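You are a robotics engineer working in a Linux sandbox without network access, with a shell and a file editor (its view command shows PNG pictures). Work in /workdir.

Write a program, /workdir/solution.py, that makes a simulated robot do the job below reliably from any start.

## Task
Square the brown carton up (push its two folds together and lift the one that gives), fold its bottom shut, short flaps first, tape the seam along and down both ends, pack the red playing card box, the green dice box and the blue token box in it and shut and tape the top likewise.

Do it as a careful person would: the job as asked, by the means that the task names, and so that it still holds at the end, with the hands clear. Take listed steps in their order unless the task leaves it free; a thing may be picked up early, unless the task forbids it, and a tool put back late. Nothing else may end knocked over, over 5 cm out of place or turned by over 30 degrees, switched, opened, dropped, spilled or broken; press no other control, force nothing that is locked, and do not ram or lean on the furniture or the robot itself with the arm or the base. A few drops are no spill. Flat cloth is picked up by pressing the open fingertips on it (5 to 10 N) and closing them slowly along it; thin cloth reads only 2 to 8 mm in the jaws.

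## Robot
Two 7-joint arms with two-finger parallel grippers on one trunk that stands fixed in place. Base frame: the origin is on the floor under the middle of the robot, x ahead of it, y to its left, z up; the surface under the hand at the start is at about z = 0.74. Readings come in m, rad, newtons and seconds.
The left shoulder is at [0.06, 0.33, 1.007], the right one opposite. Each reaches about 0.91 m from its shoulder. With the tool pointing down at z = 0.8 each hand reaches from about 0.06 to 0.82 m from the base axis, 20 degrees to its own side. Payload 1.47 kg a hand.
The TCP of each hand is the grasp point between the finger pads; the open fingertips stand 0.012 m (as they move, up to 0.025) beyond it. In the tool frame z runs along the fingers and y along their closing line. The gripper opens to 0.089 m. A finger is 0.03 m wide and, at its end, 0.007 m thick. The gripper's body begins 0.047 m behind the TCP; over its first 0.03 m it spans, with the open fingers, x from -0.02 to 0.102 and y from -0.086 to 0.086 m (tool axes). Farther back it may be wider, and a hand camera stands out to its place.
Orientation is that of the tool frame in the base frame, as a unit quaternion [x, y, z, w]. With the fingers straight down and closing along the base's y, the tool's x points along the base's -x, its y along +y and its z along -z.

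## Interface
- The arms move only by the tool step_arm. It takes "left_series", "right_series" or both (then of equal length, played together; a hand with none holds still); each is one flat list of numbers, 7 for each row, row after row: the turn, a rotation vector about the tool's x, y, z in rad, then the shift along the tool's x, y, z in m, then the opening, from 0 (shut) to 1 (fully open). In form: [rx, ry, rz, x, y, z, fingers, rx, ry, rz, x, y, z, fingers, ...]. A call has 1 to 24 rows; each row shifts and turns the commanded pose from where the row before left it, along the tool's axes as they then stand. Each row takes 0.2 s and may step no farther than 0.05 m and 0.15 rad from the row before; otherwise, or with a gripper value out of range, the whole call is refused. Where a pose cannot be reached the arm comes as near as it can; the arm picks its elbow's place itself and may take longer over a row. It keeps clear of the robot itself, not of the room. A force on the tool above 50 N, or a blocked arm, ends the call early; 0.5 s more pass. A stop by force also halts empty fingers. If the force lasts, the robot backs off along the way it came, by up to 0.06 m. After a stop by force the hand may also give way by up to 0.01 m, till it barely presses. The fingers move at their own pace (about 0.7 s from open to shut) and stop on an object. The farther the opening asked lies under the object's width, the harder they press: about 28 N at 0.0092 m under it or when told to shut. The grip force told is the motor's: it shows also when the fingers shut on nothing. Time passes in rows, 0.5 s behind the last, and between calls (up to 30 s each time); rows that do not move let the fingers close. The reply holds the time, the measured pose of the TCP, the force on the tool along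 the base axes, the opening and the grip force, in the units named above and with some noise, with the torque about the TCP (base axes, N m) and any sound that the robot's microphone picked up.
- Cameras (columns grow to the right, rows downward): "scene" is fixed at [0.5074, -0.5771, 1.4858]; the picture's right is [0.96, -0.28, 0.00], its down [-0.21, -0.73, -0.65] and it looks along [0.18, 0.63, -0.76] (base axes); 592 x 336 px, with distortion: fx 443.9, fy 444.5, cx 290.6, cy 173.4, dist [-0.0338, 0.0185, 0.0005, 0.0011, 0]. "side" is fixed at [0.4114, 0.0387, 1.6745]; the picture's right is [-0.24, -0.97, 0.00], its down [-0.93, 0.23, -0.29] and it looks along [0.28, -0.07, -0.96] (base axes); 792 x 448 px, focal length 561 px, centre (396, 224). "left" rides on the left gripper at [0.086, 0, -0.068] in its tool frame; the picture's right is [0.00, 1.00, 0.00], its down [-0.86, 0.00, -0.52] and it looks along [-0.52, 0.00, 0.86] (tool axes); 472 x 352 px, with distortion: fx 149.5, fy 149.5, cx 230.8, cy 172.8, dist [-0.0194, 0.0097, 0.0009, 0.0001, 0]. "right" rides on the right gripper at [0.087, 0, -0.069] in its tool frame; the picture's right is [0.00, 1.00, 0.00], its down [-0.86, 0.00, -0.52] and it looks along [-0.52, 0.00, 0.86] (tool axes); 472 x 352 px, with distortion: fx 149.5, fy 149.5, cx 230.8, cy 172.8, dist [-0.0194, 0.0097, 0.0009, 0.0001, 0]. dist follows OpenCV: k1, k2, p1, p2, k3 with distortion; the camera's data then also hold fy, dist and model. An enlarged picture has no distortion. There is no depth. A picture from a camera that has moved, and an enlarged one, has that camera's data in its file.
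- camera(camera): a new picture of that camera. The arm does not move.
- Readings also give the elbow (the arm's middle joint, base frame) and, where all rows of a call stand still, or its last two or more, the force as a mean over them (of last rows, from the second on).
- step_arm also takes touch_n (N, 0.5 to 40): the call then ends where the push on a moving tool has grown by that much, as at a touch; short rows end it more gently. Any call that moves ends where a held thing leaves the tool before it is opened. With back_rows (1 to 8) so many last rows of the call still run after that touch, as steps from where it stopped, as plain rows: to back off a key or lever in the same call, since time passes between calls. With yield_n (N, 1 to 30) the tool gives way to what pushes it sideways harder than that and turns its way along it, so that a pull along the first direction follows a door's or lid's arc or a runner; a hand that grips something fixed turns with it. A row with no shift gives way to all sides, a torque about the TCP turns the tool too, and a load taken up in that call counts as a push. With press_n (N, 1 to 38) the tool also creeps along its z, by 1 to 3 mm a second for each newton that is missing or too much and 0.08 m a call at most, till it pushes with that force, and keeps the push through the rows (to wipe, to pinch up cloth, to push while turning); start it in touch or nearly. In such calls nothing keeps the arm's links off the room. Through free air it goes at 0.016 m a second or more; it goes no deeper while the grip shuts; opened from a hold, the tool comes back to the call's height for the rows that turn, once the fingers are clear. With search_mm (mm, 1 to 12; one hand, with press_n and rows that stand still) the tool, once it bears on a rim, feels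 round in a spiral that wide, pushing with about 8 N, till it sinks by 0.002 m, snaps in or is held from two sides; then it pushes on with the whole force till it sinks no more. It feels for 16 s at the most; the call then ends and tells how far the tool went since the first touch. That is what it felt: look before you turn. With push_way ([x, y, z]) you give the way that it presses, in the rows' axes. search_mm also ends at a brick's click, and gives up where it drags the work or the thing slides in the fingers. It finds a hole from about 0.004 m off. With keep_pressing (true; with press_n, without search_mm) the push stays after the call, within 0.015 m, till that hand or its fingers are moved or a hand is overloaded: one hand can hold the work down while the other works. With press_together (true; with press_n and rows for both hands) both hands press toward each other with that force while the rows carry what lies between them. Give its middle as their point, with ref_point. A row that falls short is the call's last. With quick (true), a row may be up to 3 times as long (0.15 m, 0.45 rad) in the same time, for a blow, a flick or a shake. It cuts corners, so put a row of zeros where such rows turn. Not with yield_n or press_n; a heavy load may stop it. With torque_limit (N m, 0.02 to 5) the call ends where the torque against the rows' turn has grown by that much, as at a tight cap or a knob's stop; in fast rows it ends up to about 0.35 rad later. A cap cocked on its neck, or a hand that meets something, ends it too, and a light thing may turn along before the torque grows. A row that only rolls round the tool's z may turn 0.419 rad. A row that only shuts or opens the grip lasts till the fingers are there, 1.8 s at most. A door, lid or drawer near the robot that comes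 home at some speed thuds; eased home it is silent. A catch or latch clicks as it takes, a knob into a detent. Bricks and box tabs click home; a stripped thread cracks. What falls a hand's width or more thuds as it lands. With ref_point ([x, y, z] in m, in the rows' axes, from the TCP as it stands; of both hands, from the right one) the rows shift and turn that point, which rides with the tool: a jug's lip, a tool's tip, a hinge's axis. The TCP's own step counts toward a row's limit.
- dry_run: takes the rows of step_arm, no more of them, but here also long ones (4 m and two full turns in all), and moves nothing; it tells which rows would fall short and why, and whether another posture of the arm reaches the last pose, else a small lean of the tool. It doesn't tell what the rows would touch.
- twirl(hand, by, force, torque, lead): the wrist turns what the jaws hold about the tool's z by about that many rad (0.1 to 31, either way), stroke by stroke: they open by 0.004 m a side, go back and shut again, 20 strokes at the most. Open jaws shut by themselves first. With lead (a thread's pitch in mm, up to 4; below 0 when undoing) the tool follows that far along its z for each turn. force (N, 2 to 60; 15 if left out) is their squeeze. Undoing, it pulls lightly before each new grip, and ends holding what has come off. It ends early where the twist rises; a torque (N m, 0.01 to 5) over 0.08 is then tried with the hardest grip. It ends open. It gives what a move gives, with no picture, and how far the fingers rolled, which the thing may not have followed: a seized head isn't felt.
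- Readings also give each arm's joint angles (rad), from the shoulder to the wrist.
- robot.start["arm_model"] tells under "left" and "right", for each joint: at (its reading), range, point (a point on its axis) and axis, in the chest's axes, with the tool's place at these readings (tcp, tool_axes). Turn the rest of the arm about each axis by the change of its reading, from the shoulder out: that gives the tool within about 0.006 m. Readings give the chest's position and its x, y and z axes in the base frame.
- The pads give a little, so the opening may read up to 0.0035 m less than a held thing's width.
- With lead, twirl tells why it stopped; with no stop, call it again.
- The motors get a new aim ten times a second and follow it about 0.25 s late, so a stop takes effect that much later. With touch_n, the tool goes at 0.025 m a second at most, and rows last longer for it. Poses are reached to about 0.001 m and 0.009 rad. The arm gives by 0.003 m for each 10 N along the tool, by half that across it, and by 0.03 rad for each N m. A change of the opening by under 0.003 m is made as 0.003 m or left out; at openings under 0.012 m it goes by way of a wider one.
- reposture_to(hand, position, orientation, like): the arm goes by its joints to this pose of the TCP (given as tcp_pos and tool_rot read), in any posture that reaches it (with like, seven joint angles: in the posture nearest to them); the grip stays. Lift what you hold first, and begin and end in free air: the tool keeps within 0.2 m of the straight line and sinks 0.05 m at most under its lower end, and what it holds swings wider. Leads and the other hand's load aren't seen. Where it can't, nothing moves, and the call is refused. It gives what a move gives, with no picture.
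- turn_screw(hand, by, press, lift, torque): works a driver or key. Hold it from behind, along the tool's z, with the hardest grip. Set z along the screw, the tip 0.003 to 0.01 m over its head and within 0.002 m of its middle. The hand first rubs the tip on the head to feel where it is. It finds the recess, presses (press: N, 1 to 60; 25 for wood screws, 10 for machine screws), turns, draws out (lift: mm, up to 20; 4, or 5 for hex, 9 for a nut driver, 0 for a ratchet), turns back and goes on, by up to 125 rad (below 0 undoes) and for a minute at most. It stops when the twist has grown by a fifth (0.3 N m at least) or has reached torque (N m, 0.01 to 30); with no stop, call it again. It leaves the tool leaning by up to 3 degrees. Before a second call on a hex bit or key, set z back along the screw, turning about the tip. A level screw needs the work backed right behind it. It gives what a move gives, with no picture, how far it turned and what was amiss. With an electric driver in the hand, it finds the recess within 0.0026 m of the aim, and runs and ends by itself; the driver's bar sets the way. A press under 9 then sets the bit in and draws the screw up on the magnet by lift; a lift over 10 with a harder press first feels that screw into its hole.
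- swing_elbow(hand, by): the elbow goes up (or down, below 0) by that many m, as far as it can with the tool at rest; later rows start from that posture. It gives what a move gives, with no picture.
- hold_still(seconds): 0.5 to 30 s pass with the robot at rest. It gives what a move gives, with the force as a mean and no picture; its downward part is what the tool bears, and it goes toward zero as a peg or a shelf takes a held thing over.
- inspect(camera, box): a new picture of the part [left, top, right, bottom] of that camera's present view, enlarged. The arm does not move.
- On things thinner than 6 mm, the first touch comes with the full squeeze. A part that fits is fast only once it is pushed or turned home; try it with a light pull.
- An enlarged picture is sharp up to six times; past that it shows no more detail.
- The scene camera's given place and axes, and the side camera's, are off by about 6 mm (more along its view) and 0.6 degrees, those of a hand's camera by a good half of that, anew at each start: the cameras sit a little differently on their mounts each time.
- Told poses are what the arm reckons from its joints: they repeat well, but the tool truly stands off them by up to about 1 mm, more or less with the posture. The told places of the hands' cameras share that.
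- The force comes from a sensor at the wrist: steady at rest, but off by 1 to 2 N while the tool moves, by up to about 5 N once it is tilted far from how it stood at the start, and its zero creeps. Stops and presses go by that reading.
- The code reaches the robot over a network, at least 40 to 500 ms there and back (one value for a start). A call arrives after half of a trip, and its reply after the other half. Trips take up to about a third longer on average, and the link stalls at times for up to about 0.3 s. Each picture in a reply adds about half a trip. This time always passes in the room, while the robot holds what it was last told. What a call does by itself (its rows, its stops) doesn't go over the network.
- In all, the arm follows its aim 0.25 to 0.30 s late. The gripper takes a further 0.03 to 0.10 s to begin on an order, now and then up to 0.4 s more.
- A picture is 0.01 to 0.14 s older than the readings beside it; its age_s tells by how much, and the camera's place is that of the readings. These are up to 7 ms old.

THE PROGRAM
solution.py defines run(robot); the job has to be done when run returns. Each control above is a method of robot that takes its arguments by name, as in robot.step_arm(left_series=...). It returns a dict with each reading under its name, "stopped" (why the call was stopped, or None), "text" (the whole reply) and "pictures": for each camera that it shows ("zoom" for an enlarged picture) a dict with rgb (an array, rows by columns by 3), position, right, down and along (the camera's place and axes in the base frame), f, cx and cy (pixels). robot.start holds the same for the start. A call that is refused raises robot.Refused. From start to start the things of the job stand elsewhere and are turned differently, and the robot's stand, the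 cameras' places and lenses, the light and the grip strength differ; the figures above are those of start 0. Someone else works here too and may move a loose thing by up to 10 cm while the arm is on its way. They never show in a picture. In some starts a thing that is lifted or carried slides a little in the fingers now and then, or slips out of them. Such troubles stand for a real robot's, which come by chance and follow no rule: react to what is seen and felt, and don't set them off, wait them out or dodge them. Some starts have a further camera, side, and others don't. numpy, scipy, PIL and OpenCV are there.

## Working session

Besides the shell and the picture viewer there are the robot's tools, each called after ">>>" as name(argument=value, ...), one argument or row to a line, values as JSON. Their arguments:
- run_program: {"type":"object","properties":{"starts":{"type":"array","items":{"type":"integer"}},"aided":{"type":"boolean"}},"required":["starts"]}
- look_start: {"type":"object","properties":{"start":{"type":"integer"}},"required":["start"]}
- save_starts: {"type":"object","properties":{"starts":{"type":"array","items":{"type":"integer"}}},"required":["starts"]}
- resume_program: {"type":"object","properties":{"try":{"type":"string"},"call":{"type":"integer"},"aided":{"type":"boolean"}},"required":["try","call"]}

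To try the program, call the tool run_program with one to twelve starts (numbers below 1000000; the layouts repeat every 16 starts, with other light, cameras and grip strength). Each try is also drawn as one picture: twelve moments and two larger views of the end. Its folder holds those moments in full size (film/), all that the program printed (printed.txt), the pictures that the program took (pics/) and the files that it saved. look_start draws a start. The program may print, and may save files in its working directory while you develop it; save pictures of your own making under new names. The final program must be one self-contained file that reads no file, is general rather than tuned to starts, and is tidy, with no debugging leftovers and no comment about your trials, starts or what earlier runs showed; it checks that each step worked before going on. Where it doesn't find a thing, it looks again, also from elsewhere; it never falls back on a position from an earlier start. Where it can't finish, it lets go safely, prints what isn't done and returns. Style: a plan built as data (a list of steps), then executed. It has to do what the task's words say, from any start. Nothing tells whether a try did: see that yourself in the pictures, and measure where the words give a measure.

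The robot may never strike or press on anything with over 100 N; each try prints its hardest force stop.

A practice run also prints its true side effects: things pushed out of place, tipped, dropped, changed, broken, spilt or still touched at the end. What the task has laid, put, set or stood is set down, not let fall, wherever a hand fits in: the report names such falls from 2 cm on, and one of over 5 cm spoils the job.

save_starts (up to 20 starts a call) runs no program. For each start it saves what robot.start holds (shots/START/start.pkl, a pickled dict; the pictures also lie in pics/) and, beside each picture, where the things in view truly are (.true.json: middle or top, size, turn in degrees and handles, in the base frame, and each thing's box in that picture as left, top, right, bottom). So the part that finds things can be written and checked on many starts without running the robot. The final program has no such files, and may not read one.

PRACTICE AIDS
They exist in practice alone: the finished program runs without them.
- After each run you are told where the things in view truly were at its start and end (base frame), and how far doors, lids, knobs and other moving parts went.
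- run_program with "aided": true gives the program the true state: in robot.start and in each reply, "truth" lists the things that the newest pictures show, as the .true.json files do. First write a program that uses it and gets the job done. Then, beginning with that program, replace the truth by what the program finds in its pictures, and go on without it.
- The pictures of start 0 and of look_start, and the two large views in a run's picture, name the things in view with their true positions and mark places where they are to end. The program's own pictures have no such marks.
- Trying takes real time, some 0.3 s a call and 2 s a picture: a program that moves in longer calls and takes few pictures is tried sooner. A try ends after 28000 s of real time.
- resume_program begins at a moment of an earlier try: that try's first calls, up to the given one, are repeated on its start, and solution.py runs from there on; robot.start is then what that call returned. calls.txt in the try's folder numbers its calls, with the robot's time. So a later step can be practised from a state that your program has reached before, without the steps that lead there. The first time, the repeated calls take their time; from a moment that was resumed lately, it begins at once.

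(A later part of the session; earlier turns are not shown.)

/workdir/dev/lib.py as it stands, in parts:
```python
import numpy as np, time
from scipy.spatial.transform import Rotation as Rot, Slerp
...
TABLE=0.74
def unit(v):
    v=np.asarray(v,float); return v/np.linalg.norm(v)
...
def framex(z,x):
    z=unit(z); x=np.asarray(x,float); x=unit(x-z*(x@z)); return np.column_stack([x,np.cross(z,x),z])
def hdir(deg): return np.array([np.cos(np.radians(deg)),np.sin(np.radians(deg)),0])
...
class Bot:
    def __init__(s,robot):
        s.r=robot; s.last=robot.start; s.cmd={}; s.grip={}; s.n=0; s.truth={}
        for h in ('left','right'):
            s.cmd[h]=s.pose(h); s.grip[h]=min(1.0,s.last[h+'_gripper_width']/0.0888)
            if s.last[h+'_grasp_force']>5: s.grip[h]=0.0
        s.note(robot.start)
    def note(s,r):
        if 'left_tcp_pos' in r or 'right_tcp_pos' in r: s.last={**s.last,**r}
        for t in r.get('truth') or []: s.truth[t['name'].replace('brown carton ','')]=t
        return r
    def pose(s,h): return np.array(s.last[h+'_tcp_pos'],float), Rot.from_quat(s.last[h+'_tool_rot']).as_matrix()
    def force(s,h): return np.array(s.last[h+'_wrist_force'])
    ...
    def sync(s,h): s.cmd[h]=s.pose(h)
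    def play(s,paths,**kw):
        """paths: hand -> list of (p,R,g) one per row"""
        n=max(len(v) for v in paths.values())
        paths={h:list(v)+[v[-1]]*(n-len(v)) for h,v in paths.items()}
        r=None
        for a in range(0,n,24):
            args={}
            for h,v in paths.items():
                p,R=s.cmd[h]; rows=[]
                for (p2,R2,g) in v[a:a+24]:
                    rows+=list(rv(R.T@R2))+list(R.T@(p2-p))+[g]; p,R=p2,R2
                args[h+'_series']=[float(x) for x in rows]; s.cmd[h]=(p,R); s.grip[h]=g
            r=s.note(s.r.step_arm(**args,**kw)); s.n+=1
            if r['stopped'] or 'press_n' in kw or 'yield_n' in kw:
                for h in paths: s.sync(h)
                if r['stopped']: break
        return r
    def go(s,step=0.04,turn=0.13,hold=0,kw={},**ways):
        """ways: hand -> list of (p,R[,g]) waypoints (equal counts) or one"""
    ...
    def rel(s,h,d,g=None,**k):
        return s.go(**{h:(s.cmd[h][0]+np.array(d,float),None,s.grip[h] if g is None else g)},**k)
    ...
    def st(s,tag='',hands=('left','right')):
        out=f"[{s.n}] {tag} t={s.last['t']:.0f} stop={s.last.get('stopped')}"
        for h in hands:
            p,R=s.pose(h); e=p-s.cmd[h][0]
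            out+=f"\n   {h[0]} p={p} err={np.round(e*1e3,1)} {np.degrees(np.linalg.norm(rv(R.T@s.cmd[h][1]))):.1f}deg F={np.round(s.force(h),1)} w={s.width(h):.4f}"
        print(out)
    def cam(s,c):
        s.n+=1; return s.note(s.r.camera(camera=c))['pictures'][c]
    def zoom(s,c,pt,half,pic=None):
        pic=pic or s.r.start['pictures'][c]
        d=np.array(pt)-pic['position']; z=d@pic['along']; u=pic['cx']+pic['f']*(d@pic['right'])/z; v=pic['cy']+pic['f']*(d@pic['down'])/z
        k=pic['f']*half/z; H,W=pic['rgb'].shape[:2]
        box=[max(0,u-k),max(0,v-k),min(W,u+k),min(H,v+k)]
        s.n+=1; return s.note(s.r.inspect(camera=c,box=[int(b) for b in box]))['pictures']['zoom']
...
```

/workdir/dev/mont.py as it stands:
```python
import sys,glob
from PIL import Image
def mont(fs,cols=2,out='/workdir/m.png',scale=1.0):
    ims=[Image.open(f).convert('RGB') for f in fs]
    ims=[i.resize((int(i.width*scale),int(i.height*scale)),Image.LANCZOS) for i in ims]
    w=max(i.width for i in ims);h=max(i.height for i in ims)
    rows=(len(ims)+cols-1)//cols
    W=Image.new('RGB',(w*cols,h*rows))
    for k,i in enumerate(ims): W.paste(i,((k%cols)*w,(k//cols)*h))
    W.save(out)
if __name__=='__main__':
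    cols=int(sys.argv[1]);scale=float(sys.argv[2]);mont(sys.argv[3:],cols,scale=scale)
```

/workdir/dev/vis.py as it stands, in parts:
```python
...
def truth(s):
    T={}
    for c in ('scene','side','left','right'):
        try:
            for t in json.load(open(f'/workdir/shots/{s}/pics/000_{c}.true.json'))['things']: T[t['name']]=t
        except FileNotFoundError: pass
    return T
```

```bash
cd /workdir; cat > solution.py <<'E'
import sys,time; sys.path.insert(0,'/workdir/dev')
from lib import *
def run(robot):
    b=Bot(robot)
    u=hdir(-97); h=np.cross(Z,u); O=np.array([0.554,-0.09,TABLE])
    P=lambda a,z,hh=0: O+a*u+z*Z+hh*h
    b.cmd['left']=(b.cmd['left'][0]+0.0099*u,b.cmd['left'][1]); b.cmd['right']=(b.cmd['right'][0]-0.0058*u,b.cmd['right'][1])
    def show(tag):
        e=lambda hd:np.round(1e3*np.array([(b.pose(hd)[0]-b.cmd[hd][0])@u,(b.pose(hd)[0]-b.cmd[hd][0])[2]]),1)
        f=lambda hd:np.round([b.force(hd)@u,b.force(hd)[2]],1)
        t=b.truth['brown carton']
        print(tag,f('left'),f('right'),e('left'),e('right'),b.truth['left wall']['now'],round((np.array(t['centre'])-O)@u,3),t['tilt'],(b.last['stopped'] or '')[:60])
    for i in range(12):
        b.rel('right',-0.002*u); show(i)
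        if b.truth['left wall']['now']>8 or b.last['stopped']: break
    p0=b.cmd['right'][0]; r=0.139; a0=np.radians(12)
    for a in (16,22,30,40,50):
        a1=np.radians(a)
        b.go(right=(p0+u*(r*(np.cos(a1)-np.cos(a0)))+Z*r*(np.sin(a1)-np.sin(a0)),None,0),step=0.008); show(a)
    b.cam('scene')
    for i in range(5): b.rel('right',0.01*u); show('back')
    b.rel('right',0.06*u); show('back')
    robot.hold_still(seconds=5); b.cam('scene'); show('end')
E
```

```text
(no output)
```

>>> resume_program(
  try="009_start9",
  call=18,
  aided=true,
)

```text
start 9: the program ran to its end; ended at 52 s after 26 calls; force stops 1, the hardest at 61 N; side effects: prize carton left is still touched; picture: runs/010_start9/film.png
truly, at the start (base frame, m): brown carton middle [0.554, -0.09, 0.742], turned -97.0 degrees; red playing card box middle [0.437, 0.085, 0.75], turned 177.0 degrees; brown carton inside top [0.515, -0.085, 0.813], turned -97.0 degrees; green dice box middle [0.586, 0.078, 0.758], turned -167.0 degrees; blue token box middle [0.704, 0.138, 0.756], turned 75.0 degrees; brown carton back wall middle [0.536, -0.229, 0.751], turned to 178.0 degrees (shut 90.0, open 0.0); brown carton back bottom flap middle [0.455, -0.219, 0.751], turned to 0.0 degrees (shut 90.0, open 0.0); brown carton back top flap middle [0.616, -0.24, 0.751], turned to 0.0 degrees (shut 90.0, open 0.0); brown carton right top flap middle [0.609, -0.269, 0.744], turned to -0.0 degrees (shut 90.0, open 0.0); brown carton left wall middle [0.558, -0.06, 0.748], turned to 2.0 degrees (shut 90.0, open 0.0); brown carton front bottom flap middle [0.473, -0.08, 0.742], turned to 0.0 degrees (shut 90.0, open 0.0); brown carton front top flap middle [0.635,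 -0.101, 0.742], turned to 0.0 degrees (shut 90.0, open 0.0); brown carton left bottom flap middle [0.481, -0.05, 0.748], turned to 0.0 degrees (shut 90.0, open 0.0); brown carton left top flap middle [0.635, -0.07, 0.748], turned to 0.0 degrees (shut 90.0, open 0.0); red tape gun middle [0.72, -0.455, 0.769], turned -10.0 degrees; valve spool middle [0.561, -0.615, 0.764], turned -87.0 degrees
truly, at the end (base frame, m): brown carton middle [0.562, -0.054, 0.742], turned -97.0 degrees; red playing card box middle [0.434, 0.105, 0.75], turned -175.0 degrees; brown carton inside top [0.523, -0.049, 0.813], turned -97.0 degrees; green dice box middle [0.588, 0.083, 0.758], turned -169.0 degrees; blue token box middle [0.704, 0.138, 0.756], turned 75.0 degrees; brown carton left wall middle [0.566, -0.024, 0.748], turned to 2.0 degrees (shut 90.0, open 0.0); brown carton left bottom flap middle [0.489, -0.015, 0.748], turned to 0.0 degrees (shut 90.0, open 0.0); brown carton left top flap middle [0.643, -0.034, 0.748], turned to 0.0 degrees (shut 90.0, open 0.0); brown carton front bottom flap middle [0.482, -0.045, 0.742], turned to 0.1 degrees (shut 90.0, open 0.0); brown carton front top flap middle [0.643, -0.064, 0.742], turned to 0.1 degrees (shut 90.0, open 0.0); brown carton right wall middle [0.542, -0.223, 0.744], turned to 2.0 degrees (shut 90.0, open 0.0); brown carton back wall middle [0.546, -0.193, 0.751], turned to 178.0 degrees (shut 90.0, open 0.0); brown carton right bottom flap middle [0.465, -0.214, 0.744], turned to -0.1 degrees (shut 90.0, open 0.0); brown carton right top flap middle [0.619, -0.232, 0.744], turned to -0.1 degrees (shut 90.0, open 0.0); brown carton back bottom flap middle [0.465, -0.183, 0.751], turned to 0.1 degrees (shut 90.0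, open 0.0); brown carton back top flap middle [0.626, -0.203, 0.75], turned to 0.1 degrees (shut 90.0, open 0.0)
truly, parts that move: brown carton back wall turns from 90 (shut) to 0 (open) degrees: 178 at the start, 177.9 to 178 on the way, 178 at the end; brown carton back bottom flap turns from 90 (shut) to 0 (open) degrees: 0 at the start, 0 to 0.1 on the way, 0.1 at the end; brown carton back top flap turns from 90 (shut) to 0 (open) degrees: 0 at the start, 0 to 0.1 on the way, 0.1 at the end; brown carton right top flap turns from 90 (shut) to 0 (open) degrees: -0 at the start, -0.1 to -0 on the way, -0.1 at the end; brown carton left wall turns from 90 (shut) to 0 (open) degrees: 2 at the start, 2 to 2.1 on the way, 2 at the end; brown carton front bottom flap turns from 90 (shut) to 0 (open) degrees: 0 at the start, 0 to 0.1 on the way, 0.1 at the end; brown carton front top flap turns from 90 (shut) to 0 (open) degrees: 0 at the start, 0 to 0.1 on the way, 0.1 at the end; brown carton left bottom flap turns from 90 (shut) to 0 (open) degrees: 0 at the start, 0 to 0 on the way, 0 at the end
0 [-10.2   1.6] [11.6  0.6] [-11.4   0. ] [ 6.4 -0.7] 2.1 -0.008 4 
1 [-11.2   1.4] [12.4  0.5] [-12.2   0. ] [ 7.4 -0.3] 2.1 -0.008 4 
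2 [-12.5   1.7] [13.7  0.8] [-12.9  -0.1] [ 8.  -0.1] 2.1 -0.01 4 
3 [-13.5   1.8] [14.9  0.7] [-14.4  -0.1] [ 8.9 -0.6] 2.1 -0.011 4 
4 [-15.    2.3] [16.1  0.7] [-15.   -0.1] [ 9.7 -0.4] 2.1 -0.012 4 
5 [-15.9   2.3] [17.3  0.9] [-16.4  -0.1] [10.4 -0.2] 2.1 -0.014 4 
6 [-16.9   2.3] [18.5  1.2] [-17.3  -0.3] [11.2  0. ] 2.1 -0.015 4 
7 [-17.9   2.3] [19.5  1.2] [-18.4  -0.2] [12.1 -0.4] 2.1 -0.015 4 
8 [-19.2   2.6] [20.9  1.3] [-19.6  -0.2] [12.4  0. ] 2.1 -0.018 4 
9 [-20.6   2.7] [22.1  1.5] [-20.6  -0.1] [13.5  0.2] 2.1 -0.019 4 
10 [-21.4   3.2] [23.3  1.2] [-21.3  -0.3] [14.3 -0.4] 2.1 -0.02 4 
11 [-22.6   3.2] [24.8  1.7] [-22.5  -0.1] [15.  -0.2] 2.1 -0.021 4 
16 [0.8 1.2] [ 0.1 -0.1] [7.3 5.4] [0. 0.] 2.0 -0.036 0 stopped in row 2 (left hand): the force on the tool passed i
22 [1.4 2.6] [-0.2 -0.1] [5. 5.] [-0.2 -0.2] 2.0 -0.037 0 
30 [1.5 2.5] [ 0.1 -0.1] [5. 5.] [-0.1 -0.2] 2.0 -0.037 0 
40 [1.1 2.6] [-0.1 -0.3] [4.9 5. ] [ 0.5 -0.4] 2.0 -0.037 0 
50 [1.2 2.5] [ 0.1 -0.2] [4.9 5. ] [ 0.5 -0.1] 2.0 -0.037 0 
back [1.1 2.7] [-0.2  0. ] [4.9 5. ] [ 0.1 -0.1] 2.0 -0.037 0 
back [0.9 2.8] [-0.  -0.2] [4.9 5. ] [-0.2 -0.1] 2.0 -0.037 0 
back [0.9 2.9] [-0.1  0.1] [4.9 5. ] [ 0.2 -0.1] 2.0 -0.037 0 
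back [0.8 3. ] [-0.2 -0.1] [4.9 5. ] [0.2 0.2] 2.0 -0.037 0 
back [0.8 2.7] [-0.3  0. ] [4.8 5. ] [0.6 0.3] 2.0 -0.037 0 
back [0.9 2.9] [ 0.  -0.2] [4.8 5. ] [-0.3  0. ] 2.0 -0.037 0 
end [0.9 2.9] [ 0.  -0.2] [4.8 5. ] [-0.3  0. ] 2.0 -0.037 0
```

```bash
cd /workdir; python3 dev/mont.py 2 1.3 $(ls runs/009_start9/pics/*zoom.png)
```

```text
(no output)
```

View /workdir/m.png

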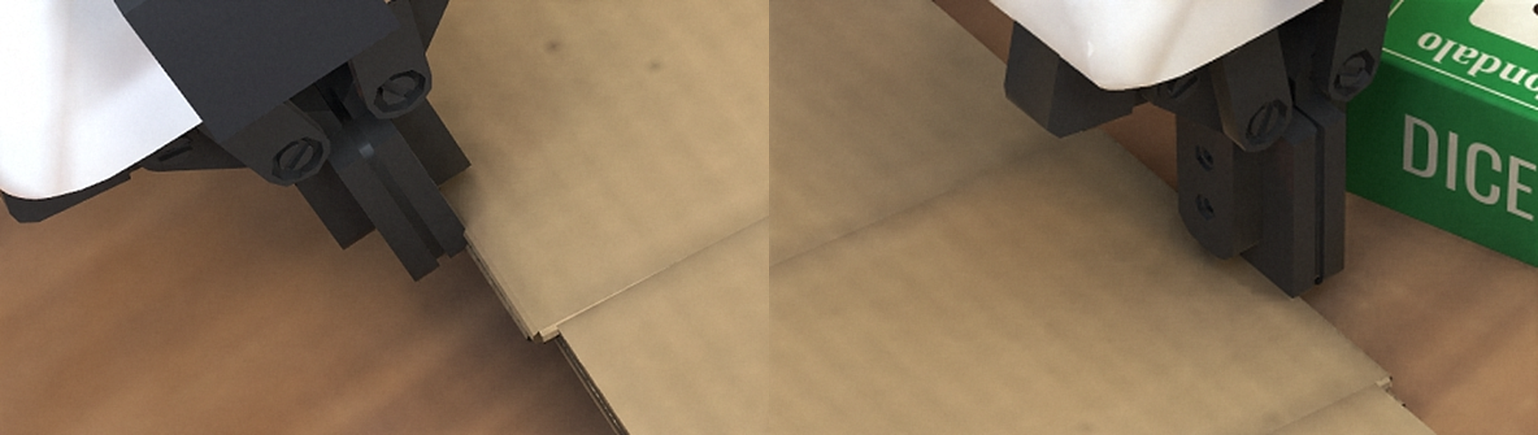

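```bash
cd /workdir; cat >> dev/lib.py <<'E'
CAM=np.array([0.086,0,-0.068]); CAMALONG=unit([-0.52,0,0.86])
def eye(pos,target,xhint):
    """tool pose that puts the hand camera at pos looking at target; tool x towards xhint"""
    a=unit(np.array(target)-pos); e=unit(xhint-a*(xhint@a)); s,c=-CAMALONG[0],CAMALONG[2]
    R=framex(c*a+s*e, c*e-s*a); return np.array(pos)-R@CAM,R
def handzoom(b,h,pt,half):
    p,R=b.pose(h)
    pic=dict(position=p+R@CAM,along=R@CAMALONG,right=R[:,1],down=R@unit([-0.86,0,-0.52]),**{k:b.r.start['pictures'].get(h,DEFH)[k] for k in('f','cx','cy','rgb')})
    return b.zoom(h,pt,half,pic)
DEFH=dict(f=149.5,cx=231,cy=173,rgb=np.zeros((352,472,3)))
E
cat > solution.py <<'E'
import sys,time; sys.path.insert(0,'/workdir/dev')
from lib import *
def run(robot):
    b=Bot(robot)
    u=hdir(-97); h=np.cross(Z,u); O=np.array([0.554,-0.09,TABLE])
    P=lambda a,z,hh=0: O+a*u+z*Z+hh*h
    for hd,a in (('right',0.24),('left',-0.1)):
        p,R=eye(P(a+0.012*np.sign(a),0.03,-0.17),P(a,0.005,-0.045),-Z)
        b.go(**{hd:[(p+0.15*Z,R,1),(p,R,1)]}); b.st(hands=[hd])
        handzoom(b,hd,P(a,0.005,-0.045),0.02)
        handzoom(b,hd,P(a,0.005,-0.045),0.07)
        b.rel(hd,0.25*Z+0.1*u*np.sign(a))
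E
```

```text
(no output)
```

>>> run_program(
  starts=[9],
)

```text
start 9: the program ran to its end; ended at 11 s after 8 calls; force stops 0; side effects: none; picture: runs/011_start9/film.png
truly, at the start (base frame, m): brown carton middle [0.554, -0.09, 0.742], turned -97.0 degrees; red playing card box middle [0.437, 0.085, 0.75], turned 177.0 degrees; brown carton inside top [0.515, -0.085, 0.813], turned -97.0 degrees; green dice box middle [0.586, 0.078, 0.758], turned -167.0 degrees; blue token box middle [0.704, 0.138, 0.756], turned 75.0 degrees; brown carton back wall middle [0.536, -0.229, 0.751], turned to 178.0 degrees (shut 90.0, open 0.0); brown carton back bottom flap middle [0.455, -0.219, 0.751], turned to 0.0 degrees (shut 90.0, open 0.0); brown carton back top flap middle [0.616, -0.24, 0.751], turned to 0.0 degrees (shut 90.0, open 0.0); brown carton right top flap middle [0.609, -0.269, 0.744], turned to -0.0 degrees (shut 90.0, open 0.0); brown carton left wall middle [0.558, -0.06, 0.748], turned to 2.0 degrees (shut 90.0, open 0.0); brown carton front bottom flap middle [0.473, -0.08, 0.742], turned to 0.0 degrees (shut 90.0, open 0.0); brown carton front top flap middle [0.635, -0.101, 0.742], turned to 0.0 degrees (shut 90.0, open 0.0); brown carton left bottom flap middle [0.481, -0.05, 0.748], turned to 0.0 degrees (shut 90.0, open 0.0); brown carton left top flap middle [0.635, -0.07, 0.748], turned to 0.0 degrees (shut 90.0, open 0.0); red tape gun middle [0.72, -0.455, 0.769], turned -10.0 degrees; valve spool middle [0.561, -0.615, 0.764], turned -87.0 degrees
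truly, at the end (base frame, m): brown carton middle [0.554, -0.09, 0.742], turned -97.0 degrees; red playing card box middle [0.437, 0.085, 0.75], turned 177.0 degrees; brown carton inside top [0.515, -0.085, 0.813], turned -97.0 degrees; green dice box middle [0.586, 0.078, 0.758], turned -167.0 degrees; blue token box middle [0.704, 0.138, 0.756], turned 75.0 degrees; brown carton left bottom flap middle [0.481, -0.05, 0.748], turned to 0.0 degrees (shut 90.0, open 0.0); brown carton left wall middle [0.558, -0.06, 0.748], turned to 2.0 degrees (shut 90.0, open 0.0); brown carton right wall middle [0.532, -0.259, 0.744], turned to 2.0 degrees (shut 90.0, open 0.0); brown carton back bottom flap middle [0.455, -0.219, 0.751], turned to 0.0 degrees (shut 90.0, open 0.0); valve spool middle [0.561, -0.615, 0.764], turned -87.0 degrees; brown carton back wall middle [0.536, -0.229, 0.751], turned to 178.0 degrees (shut 90.0, open 0.0); brown carton front bottom flap middle [0.473, -0.08, 0.742], turned to 0.0 degrees (shut 90.0, open 0.0); brown carton left top flap middle [0.635, -0.07, 0.748], turned to 0.0 degrees (shut 90.0, open 0.0); brown carton right top flap middle [0.609, -0.269, 0.744], turned to -0.0 degrees (shut 90.0, open 0.0); brown carton back top flap middle [0.616, -0.24, 0.751], turned to 0.0 degrees (shut 90.0, open 0.0); valve spool middle [0.564, -0.667, 0.764], turned -87.0 degrees
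truly, parts that move: brown carton back wall turns from 90 (shut) to 0 (open) degrees: 178 at the start, 178 to 178 on the way, 178 at the end; brown carton back bottom flap turns from 90 (shut) to 0 (open) degrees: 0 at the start, 0 to 0 on the way, 0 at the end; brown carton back top flap turns from 90 (shut) to 0 (open) degrees: 0 at the start, 0 to 0 on the way, 0 at the end; brown carton right top flap turns from 90 (shut) to 0 (open) degrees: -0 at the start, -0 to -0 on the way, -0 at the end; brown carton left wall turns from 90 (shut) to 0 (open) degrees: 2 at the start, 2 to 2 on the way, 2 at the end; brown carton front bottom flap turns from 90 (shut) to 0 (open) degrees: 0 at the start, 0 to 0 on the way, 0 at the end; brown carton front top flap turns from 90 (shut) to 0 (open) degrees: 0 at the start, 0 to 0 on the way, 0 at the end; brown carton left bottom flap turns from 90 (shut) to 0 (open) degrees: 0 at the start, 0 to 0 on the way, 0 at the end
[1]  t=3 stop=None
   r p=[ 0.4623 -0.3215  0.7872] err=[-0.4  0.8 -0.4] 0.1deg F=[0.4 0.7 0.6] w=0.0888
[5]  t=8 stop=None
   l p=[0.5047 0.0182 0.7876] err=[ 0.1 -0.3 -0. ] 0.1deg F=[ 0.1 -0.7  0.1] w=0.0888
```

```bash
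cd /workdir; python3 dev/mont.py 2 1.5 $(ls runs/011_start9/pics/*zoom.png)
```

```text
(no output)
```

View /workdir/m.png

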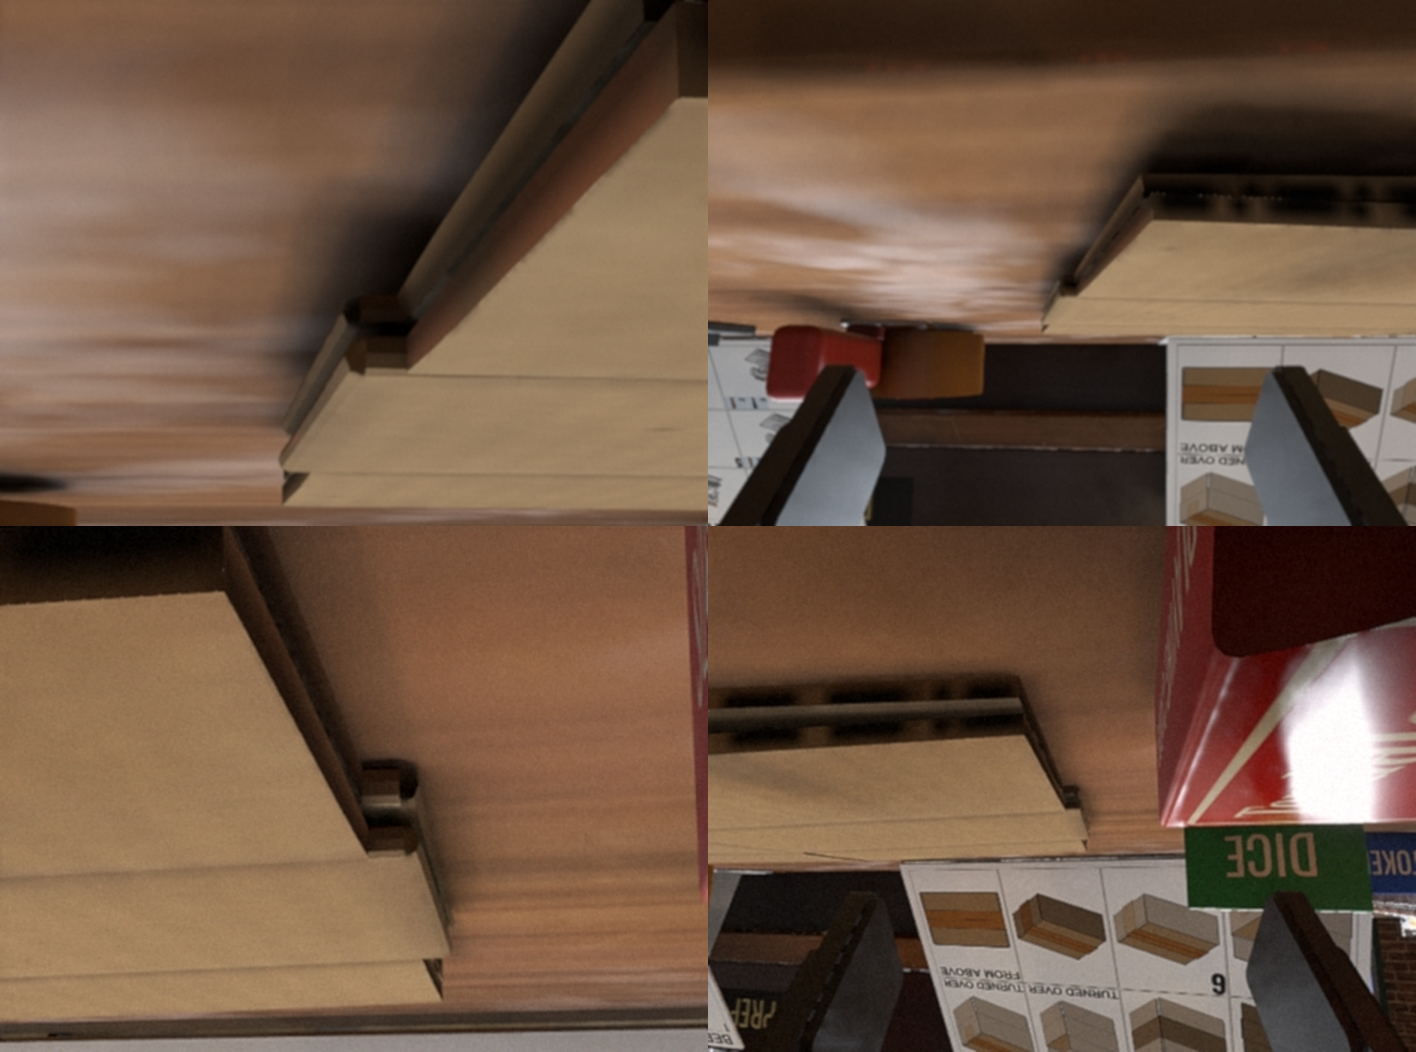

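```bash
cd /workdir
cat > solution.py <<'E'
import sys,time; sys.path.insert(0,'/workdir/dev')
from lib import *
def run(robot):
    b=Bot(robot)
    T=b.truth['brown carton']; u=hdir(T['yaw']); h=np.cross(Z,u); O=np.array(T['centre']); O[2]=TABLE
    P=lambda a,z,hh=0: O+a*u+z*Z+hh*h
    def tool(tilt,sgn):  # sgn=+1 hand at +u end
        return framex(-Z*np.cos(np.radians(tilt))-sgn*u*np.sin(np.radians(tilt)),-h)
    def at(pt,R,sgn):  # inner corner of the tip at pt
        yy=R[:,1]*np.sign(R[:,1]@(-sgn*u))
        return (pt-0.0245*R[:,2]-0.006*yy,R,0)
    def corner(hd):
        sgn=1 if hd=='right' else -1; p,R=b.pose(hd); yy=R[:,1]*np.sign(R[:,1]@(-sgn*u)); c=p+0.0245*R[:,2]+0.006*yy-O
        return np.round([c@u*1e3,c[2]*1e3,np.degrees(np.arcsin(-sgn*R[:,2]@u))],1)
    def show(tag):
        f=lambda hd:np.round([b.force(hd)@u,b.force(hd)[2]],1)
        t=b.truth['brown carton']
        print(tag,f('left'),f('right'),corner('left'),corner('right'),b.truth['left wall']['now'],round((np.array(t['centre'])-O)@u,3),t['tilt'],(b.last['stopped'] or '')[:60])
    RL=tool(12,-1); RR=tool(12,1)
    b.go(left=at(P(-0.113,0.08),RL,-1),right=at(P(0.255,0.08),RR,1))
    b.sync('left'); b.sync('right')
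    for zl,zr in ((0.003,0.010),(0.003,0.0085),(0.003,0.0115)):
        b.go(left=at(P(-0.110,zl),RL,-1),right=at(P(0.255,zr),RR,1))
        for d in (0.0,0.004,0.010,0.016):
            b.go(left=at(P(-0.1+d*1.4,zl),RL,-1),right=at(P(0.24-d*0.8,zr),RR,1),step=0.003); show((zl,zr,d))
            if b.truth['left wall']['now']>6: break
        b.rel('right',0.012*Z-0.001*u,step=0.003); show('lift')
        if b.truth['left wall']['now']>4: break
        b.rel('right',-0.012*Z,step=0.003)
    else: return
    b.cam('scene')
E
```

```text
(no output)
```

>>> run_program(
  starts=[9],
  aided=true,
)

```text
start 9: the program ran to its end; ended at 34 s after 22 calls; force stops 0; side effects: prize carton back is still touched; picture: runs/012_start9/film.png
truly, at the start (base frame, m): brown carton middle [0.554, -0.09, 0.742], turned -97.0 degrees; red playing card box middle [0.437, 0.085, 0.75], turned 177.0 degrees; brown carton inside top [0.515, -0.085, 0.813], turned -97.0 degrees; green dice box middle [0.586, 0.078, 0.758], turned -167.0 degrees; blue token box middle [0.704, 0.138, 0.756], turned 75.0 degrees; brown carton back wall middle [0.536, -0.229, 0.751], turned to 178.0 degrees (shut 90.0, open 0.0); brown carton back bottom flap middle [0.455, -0.219, 0.751], turned to 0.0 degrees (shut 90.0, open 0.0); brown carton back top flap middle [0.616, -0.24, 0.751], turned to 0.0 degrees (shut 90.0, open 0.0); brown carton right top flap middle [0.609, -0.269, 0.744], turned to -0.0 degrees (shut 90.0, open 0.0); brown carton left wall middle [0.558, -0.06, 0.748], turned to 2.0 degrees (shut 90.0, open 0.0); brown carton front bottom flap middle [0.473, -0.08, 0.742], turned to 0.0 degrees (shut 90.0, open 0.0); brown carton front top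 flap middle [0.635, -0.101, 0.742], turned to 0.0 degrees (shut 90.0, open 0.0); brown carton left bottom flap middle [0.481, -0.05, 0.748], turned to 0.0 degrees (shut 90.0, open 0.0); brown carton left top flap middle [0.635, -0.07, 0.748], turned to 0.0 degrees (shut 90.0, open 0.0); red tape gun middle [0.72, -0.455, 0.769], turned -10.0 degrees; valve spool middle [0.561, -0.615, 0.764], turned -87.0 degrees
truly, at the end (base frame, m): brown carton middle [0.549, -0.112, 0.743], turned -96.0 degrees; red playing card box middle [0.437, 0.085, 0.75], turned 177.0 degrees; brown carton inside top [0.509, -0.109, 0.815], turned -96.0 degrees; green dice box middle [0.586, 0.08, 0.758], turned -168.0 degrees; blue token box middle [0.704, 0.138, 0.756], turned 75.0 degrees; brown carton back wall middle [0.533, -0.252, 0.75], turned to 178.0 degrees (shut 90.0, open 0.0); brown carton left wall middle [0.552, -0.082, 0.75], turned to 2.0 degrees (shut 90.0, open 0.0); brown carton right top flap middle [0.607, -0.29, 0.743], turned to -0.0 degrees (shut 90.0, open 0.0); brown carton left top flap middle [0.629, -0.091, 0.75], turned to 0.0 degrees (shut 90.0, open 0.0); brown carton back top flap middle [0.614, -0.26, 0.75], turned to 0.0 degrees (shut 90.0, open 0.0); brown carton back bottom flap middle [0.453, -0.243, 0.75], turned to 0.0 degrees (shut 90.0, open 0.0); brown carton left bottom flap middle [0.475, -0.074, 0.75], turned to 0.0 degrees (shut 90.0, open 0.0); brown carton front top flap middle [0.629, -0.121, 0.743], turned to 0.0 degrees (shut 90.0, open 0.0); brown carton front bottom flap middle [0.468, -0.104, 0.743], turned to 0.1 degrees (shut 90.0, open 0.0); red tape gun middle [0.72, -0.455, 0.769], turned -10.0 degrees; valve spool middle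 [0.561, -0.615, 0.764], turned -87.0 degrees
truly, parts that move: brown carton back wall turns from 90 (shut) to 0 (open) degrees: 178 at the start, 178 to 178 on the way, 178 at the end; brown carton back bottom flap turns from 90 (shut) to 0 (open) degrees: 0 at the start, 0 to 0 on the way, 0 at the end; brown carton back top flap turns from 90 (shut) to 0 (open) degrees: 0 at the start, 0 to 0 on the way, 0 at the end; brown carton right top flap turns from 90 (shut) to 0 (open) degrees: -0 at the start, -0 to -0 on the way, -0 at the end; brown carton left wall turns from 90 (shut) to 0 (open) degrees: 2 at the start, 2 to 2 on the way, 2 at the end; brown carton front bottom flap turns from 90 (shut) to 0 (open) degrees: 0 at the start, 0 to 0.1 on the way, 0.1 at the end; brown carton front top flap turns from 90 (shut) to 0 (open) degrees: 0 at the start, 0 to 0 on the way, 0 at the end; brown carton left bottom flap turns from 90 (shut) to 0 (open) degrees: 0 at the start, 0 to 0 on the way, 0 at the end
(0.003, 0.01, 0.0) [-0.4 -0.3] [0.  0.1] [-98.7   2.3  11.8] [241.2   9.7  11.8] 2.0 0.001 0 
(0.003, 0.01, 0.004) [-4.9  0.7] [4.1 0.4] [-98.1   2.1  11.6] [240.3   9.6  11.7] 2.0 0.001 0 
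(0.003, 0.01, 0.01) [-12.5   1.8] [11.4  1.5] [-96.3   2.3  11.2] [240.7   9.5  11.2] 2.0 0.003 0 
(0.003, 0.01, 0.016) [-20.2   4.7] [18.1  2.5] [-94.9   2.6  10.6] [241.    9.6  10.7] 2.0 0.004 0 
lift [-19.9   4.4] [18.9  0.4] [-94.6   2.6  10.7] [240.3  20.5  10.6] 2.0 0.004 2 
(0.003, 0.0085, 0.0) [-0.4 -0.2] [0.6 0.1] [-99.4   2.3  11.8] [240.8   8.6  11.8] 2.0 0.001 0 
(0.003, 0.0085, 0.004) [-5.3  0.6] [4.5 0.7] [-98.2   2.5  11.6] [240.2   8.8  11.7] 2.0 0.001 0 
(0.003, 0.0085, 0.01) [-12.9   2.4] [11.6  1.2] [-96.7   2.6  11.1] [240.7   8.5  11.2] 2.0 0.003 0 
(0.003, 0.0085, 0.016) [-21.    6.1] [18.5  2.7] [-94.9   2.9  10.7] [240.7   8.7  10.7] 2.0 0.004 0 
lift [-20.7   5.9] [19.2  0.5] [-94.6   2.9  10.7] [240.4  19.5  10.6] 2.0 0.004 2 
(0.003, 0.0115, 0.0) [ 0.1 -0.3] [0.3 0.1] [-99.7   2.4  11.9] [240.3  12.4  12. ] 2.0 0.003 0 
(0.003, 0.0115, 0.004) [-2.   0.5] [1.1 0.5] [-94.9   2.4  11.9] [237.8  12.8  11.8] 2.0 0.004 0 
(0.003, 0.0115, 0.01) [-0.2  0.2] [0.3 0.2] [-88.4   2.2  11.8] [233.5  11.9  12. ] 2.0 0.017 1 
(0.003, 0.0115, 0.016) [-1.1  0. ] [0.3 0.6] [-77.8   2.   11.9] [227.6  12.2  12. ] 2.0 0.022 1 
lift [-0.4 -0.2] [-0.3 -0.1] [-77.7   2.   11.8] [227.3  24.   12. ] 2.0 0.022 0
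```

```bash
cd /workdir; python3 - <<'E'
s=open('solution.py').read()
i=s.index("    RL=tool(12,-1)")
s=s[:i]+'''    b.go(left=at(P(-0.113,0.08),tool(0,-1),-1),right=at(P(0.255,0.08),tool(0,1),1))
    b.sync('left'); b.sync('right')
    for tl,tr,zl,zr in ((2,2,0.0015,0.0015),(12,12,0.0035,0.0092),(12,12,0.005,0.008)):
        RL=tool(tl,-1); RR=tool(tr,1)
        b.go(left=at(P(-0.106,zl),RL,-1),right=at(P(0.255,zr),RR,1),step=0.006)
        for d in (0.012,0.022,0.028,0.033):
            b.go(left=at(P(-0.1+d*1.35,zl),RL,-1),right=at(P(0.24-d*0.8,zr),RR,1),step=0.003); show((tl,zl,zr,d))
            if b.truth['left wall']['now']>6 or b.last['stopped']: break
        b.rel('right',0.015*Z,step=0.003); show('lift')
        if b.truth['left wall']['now']>4 or b.last['stopped']: break
        b.rel('right',-0.015*Z,step=0.003)
    else: return
    b.cam('scene')
'''
open('solution.py','w').write(s)
E
```

```text
(no output)
```

>>> run_program(
  starts=[9],
  aided=true,
)

```text
start 9: the program ran to its end; ended at 27 s after 15 calls; force stops 0; side effects: prize carton is still touched; prize carton right is still touched; prize carton back is still touched; prize carton left is still touched; picture: runs/013_start9/film.png
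truly, at the start (base frame, m): brown carton middle [0.554, -0.09, 0.742], turned -97.0 degrees; red playing card box middle [0.437, 0.085, 0.75], turned 177.0 degrees; brown carton inside top [0.515, -0.085, 0.813], turned -97.0 degrees; green dice box middle [0.586, 0.078, 0.758], turned -167.0 degrees; blue token box middle [0.704, 0.138, 0.756], turned 75.0 degrees; brown carton back wall middle [0.536, -0.229, 0.751], turned to 178.0 degrees (shut 90.0, open 0.0); brown carton back bottom flap middle [0.455, -0.219, 0.751], turned to 0.0 degrees (shut 90.0, open 0.0); brown carton back top flap middle [0.616, -0.24, 0.751], turned to 0.0 degrees (shut 90.0, open 0.0); brown carton right top flap middle [0.609, -0.269, 0.744], turned to -0.0 degrees (shut 90.0, open 0.0); brown carton left wall middle [0.558, -0.06, 0.748], turned to 2.0 degrees (shut 90.0, open 0.0); brown carton front bottom flap middle [0.473, -0.08, 0.742], turned to 0.0 degrees (shut 90.0, open 0.0); brown carton front top flap middle [0.635, -0.101, 0.742], turned to 0.0 degrees (shut 90.0, open 0.0); brown carton left bottom flap middle [0.481, -0.05, 0.748], turned to 0.0 degrees (shut 90.0, open 0.0); brown carton left top flap middle [0.635, -0.07, 0.748], turned to 0.0 degrees (shut 90.0, open 0.0); red tape gun middle [0.72, -0.455, 0.769], turned -10.0 degrees; valve spool middle [0.561, -0.615, 0.764], turned -87.0 degrees
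truly, at the end (base frame, m): brown carton middle [0.567, -0.097, 0.742], turned -98.0 degrees; red playing card box middle [0.437, 0.085, 0.75], turned 177.0 degrees; brown carton inside top [0.528, -0.091, 0.813], turned -98.0 degrees; green dice box middle [0.586, 0.078, 0.758], turned -167.0 degrees; blue token box middle [0.704, 0.138, 0.756], turned 75.0 degrees; brown carton left wall middle [0.572, -0.066, 0.755], turned to 7.7 degrees (shut 90.0, open 0.0); brown carton right wall middle [0.544, -0.265, 0.751], turned to 7.7 degrees (shut 90.0, open 0.0); brown carton left bottom flap middle [0.495, -0.055, 0.755], turned to 0.0 degrees (shut 90.0, open 0.0); brown carton back wall middle [0.548, -0.234, 0.764], turned to 172.3 degrees (shut 90.0, open 0.0); brown carton right bottom flap middle [0.467, -0.254, 0.751], turned to -0.0 degrees (shut 90.0, open 0.0); brown carton left top flap middle [0.648, -0.077, 0.755], turned to 0.0 degrees (shut 90.0, open 0.0); brown carton right top flap middle [0.62, -0.275, 0.751], turned to -0.0 degrees (shut 90.0, open 0.0); brown carton front bottom flap middle [0.487, -0.085, 0.742], turned to 0.0 degrees (shut 90.0, open 0.0); brown carton back bottom flap middle [0.467, -0.223, 0.764], turned to 0.0 degrees (shut 90.0, open 0.0); brown carton back top flap middle [0.628, -0.245, 0.764], turned to 0.0 degrees (shut 90.0, open 0.0); brown carton front top flap middle [0.648, -0.108, 0.742], turned to 0.0 degrees (shut 90.0, open 0.0)
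truly, parts that move: brown carton back wall turns from 90 (shut) to 0 (open) degrees: 178 at the start, 172.3 to 178 on the way, 172.3 at the end; brown carton back bottom flap turns from 90 (shut) to 0 (open) degrees: 0 at the start, 0 to 0 on the way, 0 at the end; brown carton back top flap turns from 90 (shut) to 0 (open) degrees: 0 at the start, 0 to 0 on the way, 0 at the end; brown carton right top flap turns from 90 (shut) to 0 (open) degrees: -0 at the start, -0 to -0 on the way, -0 at the end; brown carton left wall turns from 90 (shut) to 0 (open) degrees: 2 at the start, 2 to 7.7 on the way, 7.7 at the end; brown carton front bottom flap turns from 90 (shut) to 0 (open) degrees: 0 at the start, 0 to 0 on the way, 0 at the end; brown carton front top flap turns from 90 (shut) to 0 (open) degrees: 0 at the start, 0 to 0 on the way, 0 at the end; brown carton left bottom flap turns from 90 (shut) to 0 (open) degrees: 0 at the start, 0 to 0 on the way, 0 at the end
(2, 0.0015, 0.0015, 0.012) [-18.3   3.6] [22.5  6.9] [-100.2    2.2    0.6] [245.6   2.2   0.8] 2.0 -0.001 0 
(2, 0.0015, 0.0015, 0.022) [-31.5   8.7] [33.2  9.3] [-99.3   2.5  -0.5] [244.8   2.3   0.2] 2.0 -0.002 0 
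(2, 0.0015, 0.0015, 0.028) [-40.9  10. ] [39.6 10.5] [-99.2   2.5  -1.1] [245.    2.3  -0.2] 2.0 -0.002 0 
(2, 0.0015, 0.0015, 0.033) [-1.8  1.6] [2.4 0.5] [-100.7    3.2   -2.4] [246.9   2.5  -1. ] 2.0 0.0 0 stopped in row 3 (left hand): the arm was blocked (hand on s
lift [-2.6  0. ] [ 2.7 -0.3] [-100.4    1.7   -1.8] [246.4  17.2  -0.6] 2.0 0.0 3 
(12, 0.0035, 0.0092, 0.012) [-16.7   2.9] [18.6  2.8] [-95.4   2.7  11.7] [240.8   8.3  11.3] 2.0 0.003 0 
(12, 0.0035, 0.0092, 0.022) [-29.9   6.2] [29.2  4.8] [-93.8   3.1  10.8] [239.8   8.2  10.6] 2.0 0.004 0 
(12, 0.0035, 0.0092, 0.028) [-38.8   8.2] [36.4  6.1] [-93.2   3.3  10.2] [240.2   8.2  10.1] 2.0 0.004 0 
(12, 0.0035, 0.0092, 0.033) [-45.1  10.4] [42.5  6.4] [-92.4   2.9   9.7] [240.6   8.2   9.5] 2.0 0.004 0 
lift [-44.8  10.1] [41.   3.9] [-92.2   2.9   9.8] [239.8  22.2   9.5] 7.7 0.005 0
```

```bash
cd /workdir; python3 - <<'E'
s=open('dev/lib.py').read()
s=s.replace("        s.note(robot.start)\n","""        s.mem={}
        if robot.start['t']>0 and os.path.exists(s.key()):
            s.cmd,s.grip,s.truth,s.mem,s.n=pickle.load(open(s.key(),'rb'))
        elif robot.start['t']==0: s.mem['pics']={c:{**p,'rgb':np.zeros(p['rgb'].shape[:2]+(0,))} for c,p in robot.start['pictures'].items()}
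        s.note(robot.start)
    def key(s): return '/workdir/dev/st/'+hashlib.md5(repr([s.last['t'],list(s.last['left_tcp_pos']),list(s.last['right_tcp_pos'])]).encode()).hexdigest()
    def save(s): pickle.dump((s.cmd,s.grip,s.truth,s.mem,s.n),open(s.key(),'wb'))
""").replace("import numpy as np, time","import numpy as np, time, os, pickle, hashlib")
s=s.replace("""                if r['stopped']: break
""","""            s.save()
            if r['stopped']: break
""")
s=s.replace("pic=pic or s.r.start['pictures'][c]","pic=pic or s.mem['pics'][c]").replace("b.r.start['pictures'].get(h,DEFH)[k]","b.mem['pics'][h][k]")
open('dev/lib.py','w').write(s)
s=open('solution.py').read()
i=s.index("    b.go(left=at(P(-0.113,0.08)")
s=s[:i].replace("T=b.truth['brown carton']; u=hdir(T['yaw']); h=np.cross(Z,u); O=np.array(T['centre']); O[2]=TABLE","u=hdir(-97); h=np.cross(Z,u); O=np.array([0.554,-0.09,TABLE])")+'''    import pickle; b.mem['pics']={c:{**p,'rgb':np.zeros(p['rgb'].shape[:2]+(0,))} for c,p in pickle.load(open('/workdir/shots/9/start.pkl','rb'))['pictures'].items()}
    RL=tool(12,-1); RR=tool(12,1)
    b.cmd['left']=at(P(-0.1+0.033*1.35,0.005),RL,-1)[:2]; b.cmd['right']=at(P(0.24-0.033*0.8,0.0242),RR,1)[:2]
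    b.go(left=at(P(-0.1+0.018*1.35,0.004),RL,-1),right=at(P(0.24-0.018*0.8,0.0242),RR,1),step=0.004); show('ease')
    for a,d in ((15,0.012),(20,0.006),(25,0.002),(30,0),(40,0),(50,0)):
        a1=np.radians(a)
        b.go(left=at(P(-0.098+d*1.35,0.004),RL,-1),right=at(P(0.1+0.14*np.cos(a1)-d*0.8,0.0035+0.14*np.sin(a1)),RR,1),step=0.006); show(a)
    b.cam('scene')
    for i in range(5): b.rel('right',0.01*u); show('back')
    b.rel('right',0.06*u); show('back')
    robot.hold_still(seconds=5); b.cam('scene'); show('end')
'''
open('solution.py','w').write(s)
E
mkdir -p dev/st
```

```text
(no output)
```

>>> resume_program(
  try="013_start9",
  call=14,
  aided=true,
)

```text
start 9: the program ran to its end; ended at 50 s after 16 calls; force stops 0; side effects: none; picture: runs/014_start9/film.png
truly, at the start (base frame, m): brown carton middle [0.554, -0.09, 0.742], turned -97.0 degrees; red playing card box middle [0.437, 0.085, 0.75], turned 177.0 degrees; brown carton inside top [0.515, -0.085, 0.813], turned -97.0 degrees; green dice box middle [0.586, 0.078, 0.758], turned -167.0 degrees; blue token box middle [0.704, 0.138, 0.756], turned 75.0 degrees; brown carton back wall middle [0.536, -0.229, 0.751], turned to 178.0 degrees (shut 90.0, open 0.0); brown carton back bottom flap middle [0.455, -0.219, 0.751], turned to 0.0 degrees (shut 90.0, open 0.0); brown carton back top flap middle [0.616, -0.24, 0.751], turned to 0.0 degrees (shut 90.0, open 0.0); brown carton right top flap middle [0.609, -0.269, 0.744], turned to -0.0 degrees (shut 90.0, open 0.0); brown carton left wall middle [0.558, -0.06, 0.748], turned to 2.0 degrees (shut 90.0, open 0.0); brown carton front bottom flap middle [0.473, -0.08, 0.742], turned to 0.0 degrees (shut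 90.0, open 0.0); brown carton front top flap middle [0.635, -0.101, 0.742], turned to 0.0 degrees (shut 90.0, open 0.0); brown carton left bottom flap middle [0.481, -0.05, 0.748], turned to 0.0 degrees (shut 90.0, open 0.0); brown carton left top flap middle [0.635, -0.07, 0.748], turned to 0.0 degrees (shut 90.0, open 0.0); red tape gun middle [0.72, -0.455, 0.769], turned -10.0 degrees; valve spool middle [0.561, -0.615, 0.764], turned -87.0 degrees
truly, at the end (base frame, m): brown carton middle [0.559, -0.097, 0.742], turned -97.0 degrees; red playing card box middle [0.437, 0.085, 0.75], turned 177.0 degrees; brown carton inside top [0.519, -0.092, 0.814], turned -97.0 degrees; green dice box middle [0.586, 0.078, 0.758], turned -167.0 degrees; blue token box middle [0.704, 0.138, 0.756], turned 75.0 degrees; brown carton left wall middle [0.563, -0.065, 0.763], turned to 14.1 degrees (shut 90.0, open 0.0); brown carton left bottom flap middle [0.486, -0.055, 0.763], turned to 0.0 degrees (shut 90.0, open 0.0); brown carton left top flap middle [0.64, -0.075, 0.763], turned to 0.0 degrees (shut 90.0, open 0.0); brown carton front bottom flap middle [0.478, -0.087, 0.742], turned to -0.0 degrees (shut 90.0, open 0.0); brown carton front top flap middle [0.639, -0.108, 0.742], turned to 0.1 degrees (shut 90.0, open 0.0); brown carton right wall middle [0.537, -0.264, 0.759], turned to 14.1 degrees (shut 90.0, open 0.0); brown carton right bottom flap middle [0.46, -0.254, 0.759], turned to -0.0 degrees (shut 90.0, open 0.0); brown carton back wall middle [0.541, -0.232, 0.78], turned to 165.9 degrees (shut 90.0, open 0.0); brown carton right top flap middle [0.614, -0.274, 0.759], turned to -0.0 degrees (shut 90.0, open 0.0); brown carton back bottom flap middle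 [0.461, -0.222, 0.78], turned to 0.0 degrees (shut 90.0, open 0.0); brown carton back top flap middle [0.622, -0.242, 0.78], turned to 0.0 degrees (shut 90.0, open 0.0)
truly, parts that move: brown carton back wall turns from 90 (shut) to 0 (open) degrees: 178 at the start, 129.5 to 178 on the way, 165.9 at the end; brown carton back bottom flap turns from 90 (shut) to 0 (open) degrees: 0 at the start, 0 to 0 on the way, 0 at the end; brown carton back top flap turns from 90 (shut) to 0 (open) degrees: 0 at the start, 0 to 0 on the way, 0 at the end; brown carton right top flap turns from 90 (shut) to 0 (open) degrees: -0 at the start, -0 to -0 on the way, -0 at the end; brown carton left wall turns from 90 (shut) to 0 (open) degrees: 2 at the start, 2 to 50.6 on the way, 14.1 at the end; brown carton front bottom flap turns from 90 (shut) to 0 (open) degrees: 0 at the start, 0 to 0 on the way, -0 at the end; brown carton front top flap turns from 90 (shut) to 0 (open) degrees: 0 at the start, 0 to 0.2 on the way, 0.1 at the end; brown carton left bottom flap turns from 90 (shut) to 0 (open) degrees: 0 at the start, 0 to 0 on the way, 0 at the end
ease [-22.8   5.6] [23.8  2.3] [-92.7   3.   11.2] [239.8  22.8  10.9] 8.0 0.005 0 
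15 [-17.2   4.6] [18.   2.3] [-94.1   3.3  11.7] [236.3  39.   11.3] 14.7 0.004 0 
20 [-11.1   2.8] [11.3  1.6] [-95.9   3.   12. ] [232.1  50.6  11.7] 19.6 0.002 0 
25 [-6.9  1.8] [6.5 0.8] [-97.1   2.5  12.4] [227.9  61.9  12.1] 24.7 0.002 0 
30 [-4.2  1.4] [5.4 0.5] [-98.1   2.   12.5] [222.9  72.8  12.2] 29.0 0.002 0 
40 [-5.   1.8] [5.1 1.5] [-98.8   2.3  12.6] [208.7  92.8  12.2] 39.7 0.002 0 
50 [-6.   3.1] [4.1 1.3] [-99.6   2.7  12.5] [190.9 111.3  12.3] 50.5 0.003 0 
back [-3.5  2.5] [2.  0.2] [-96.9   2.9  12.7] [199.1 110.9  12.4] 46.0 0.005 1 
back [-3.1  2.7] [1.5 0. ] [-96.    2.3  12.7] [208.2 111.2  12.5] 37.7 0.005 4 
back [-0.7  2.4] [-0.4 -0.1] [-94.5   1.8  12.8] [218.7 110.2  12.5] 14.1 0.006 0 
back [-0.4  2.5] [-0.2 -0.1] [-94.5   1.8  12.8] [228.3 109.9  12.5] 14.1 0.006 0 
back [-0.3  2.7] [-0.1  0. ] [-94.5   1.8  12.8] [238.4 110.   12.5] 14.1 0.006 0 
back [-0.6  2.9] [-0.4 -0.2] [-94.7   1.8  12.8] [298.8 110.   12.7] 14.1 0.006 0 
end [-0.6  2.9] [-0.4 -0.2] [-94.7   1.8  12.8] [298.8 110.   12.7] 14.1 0.006 0
```

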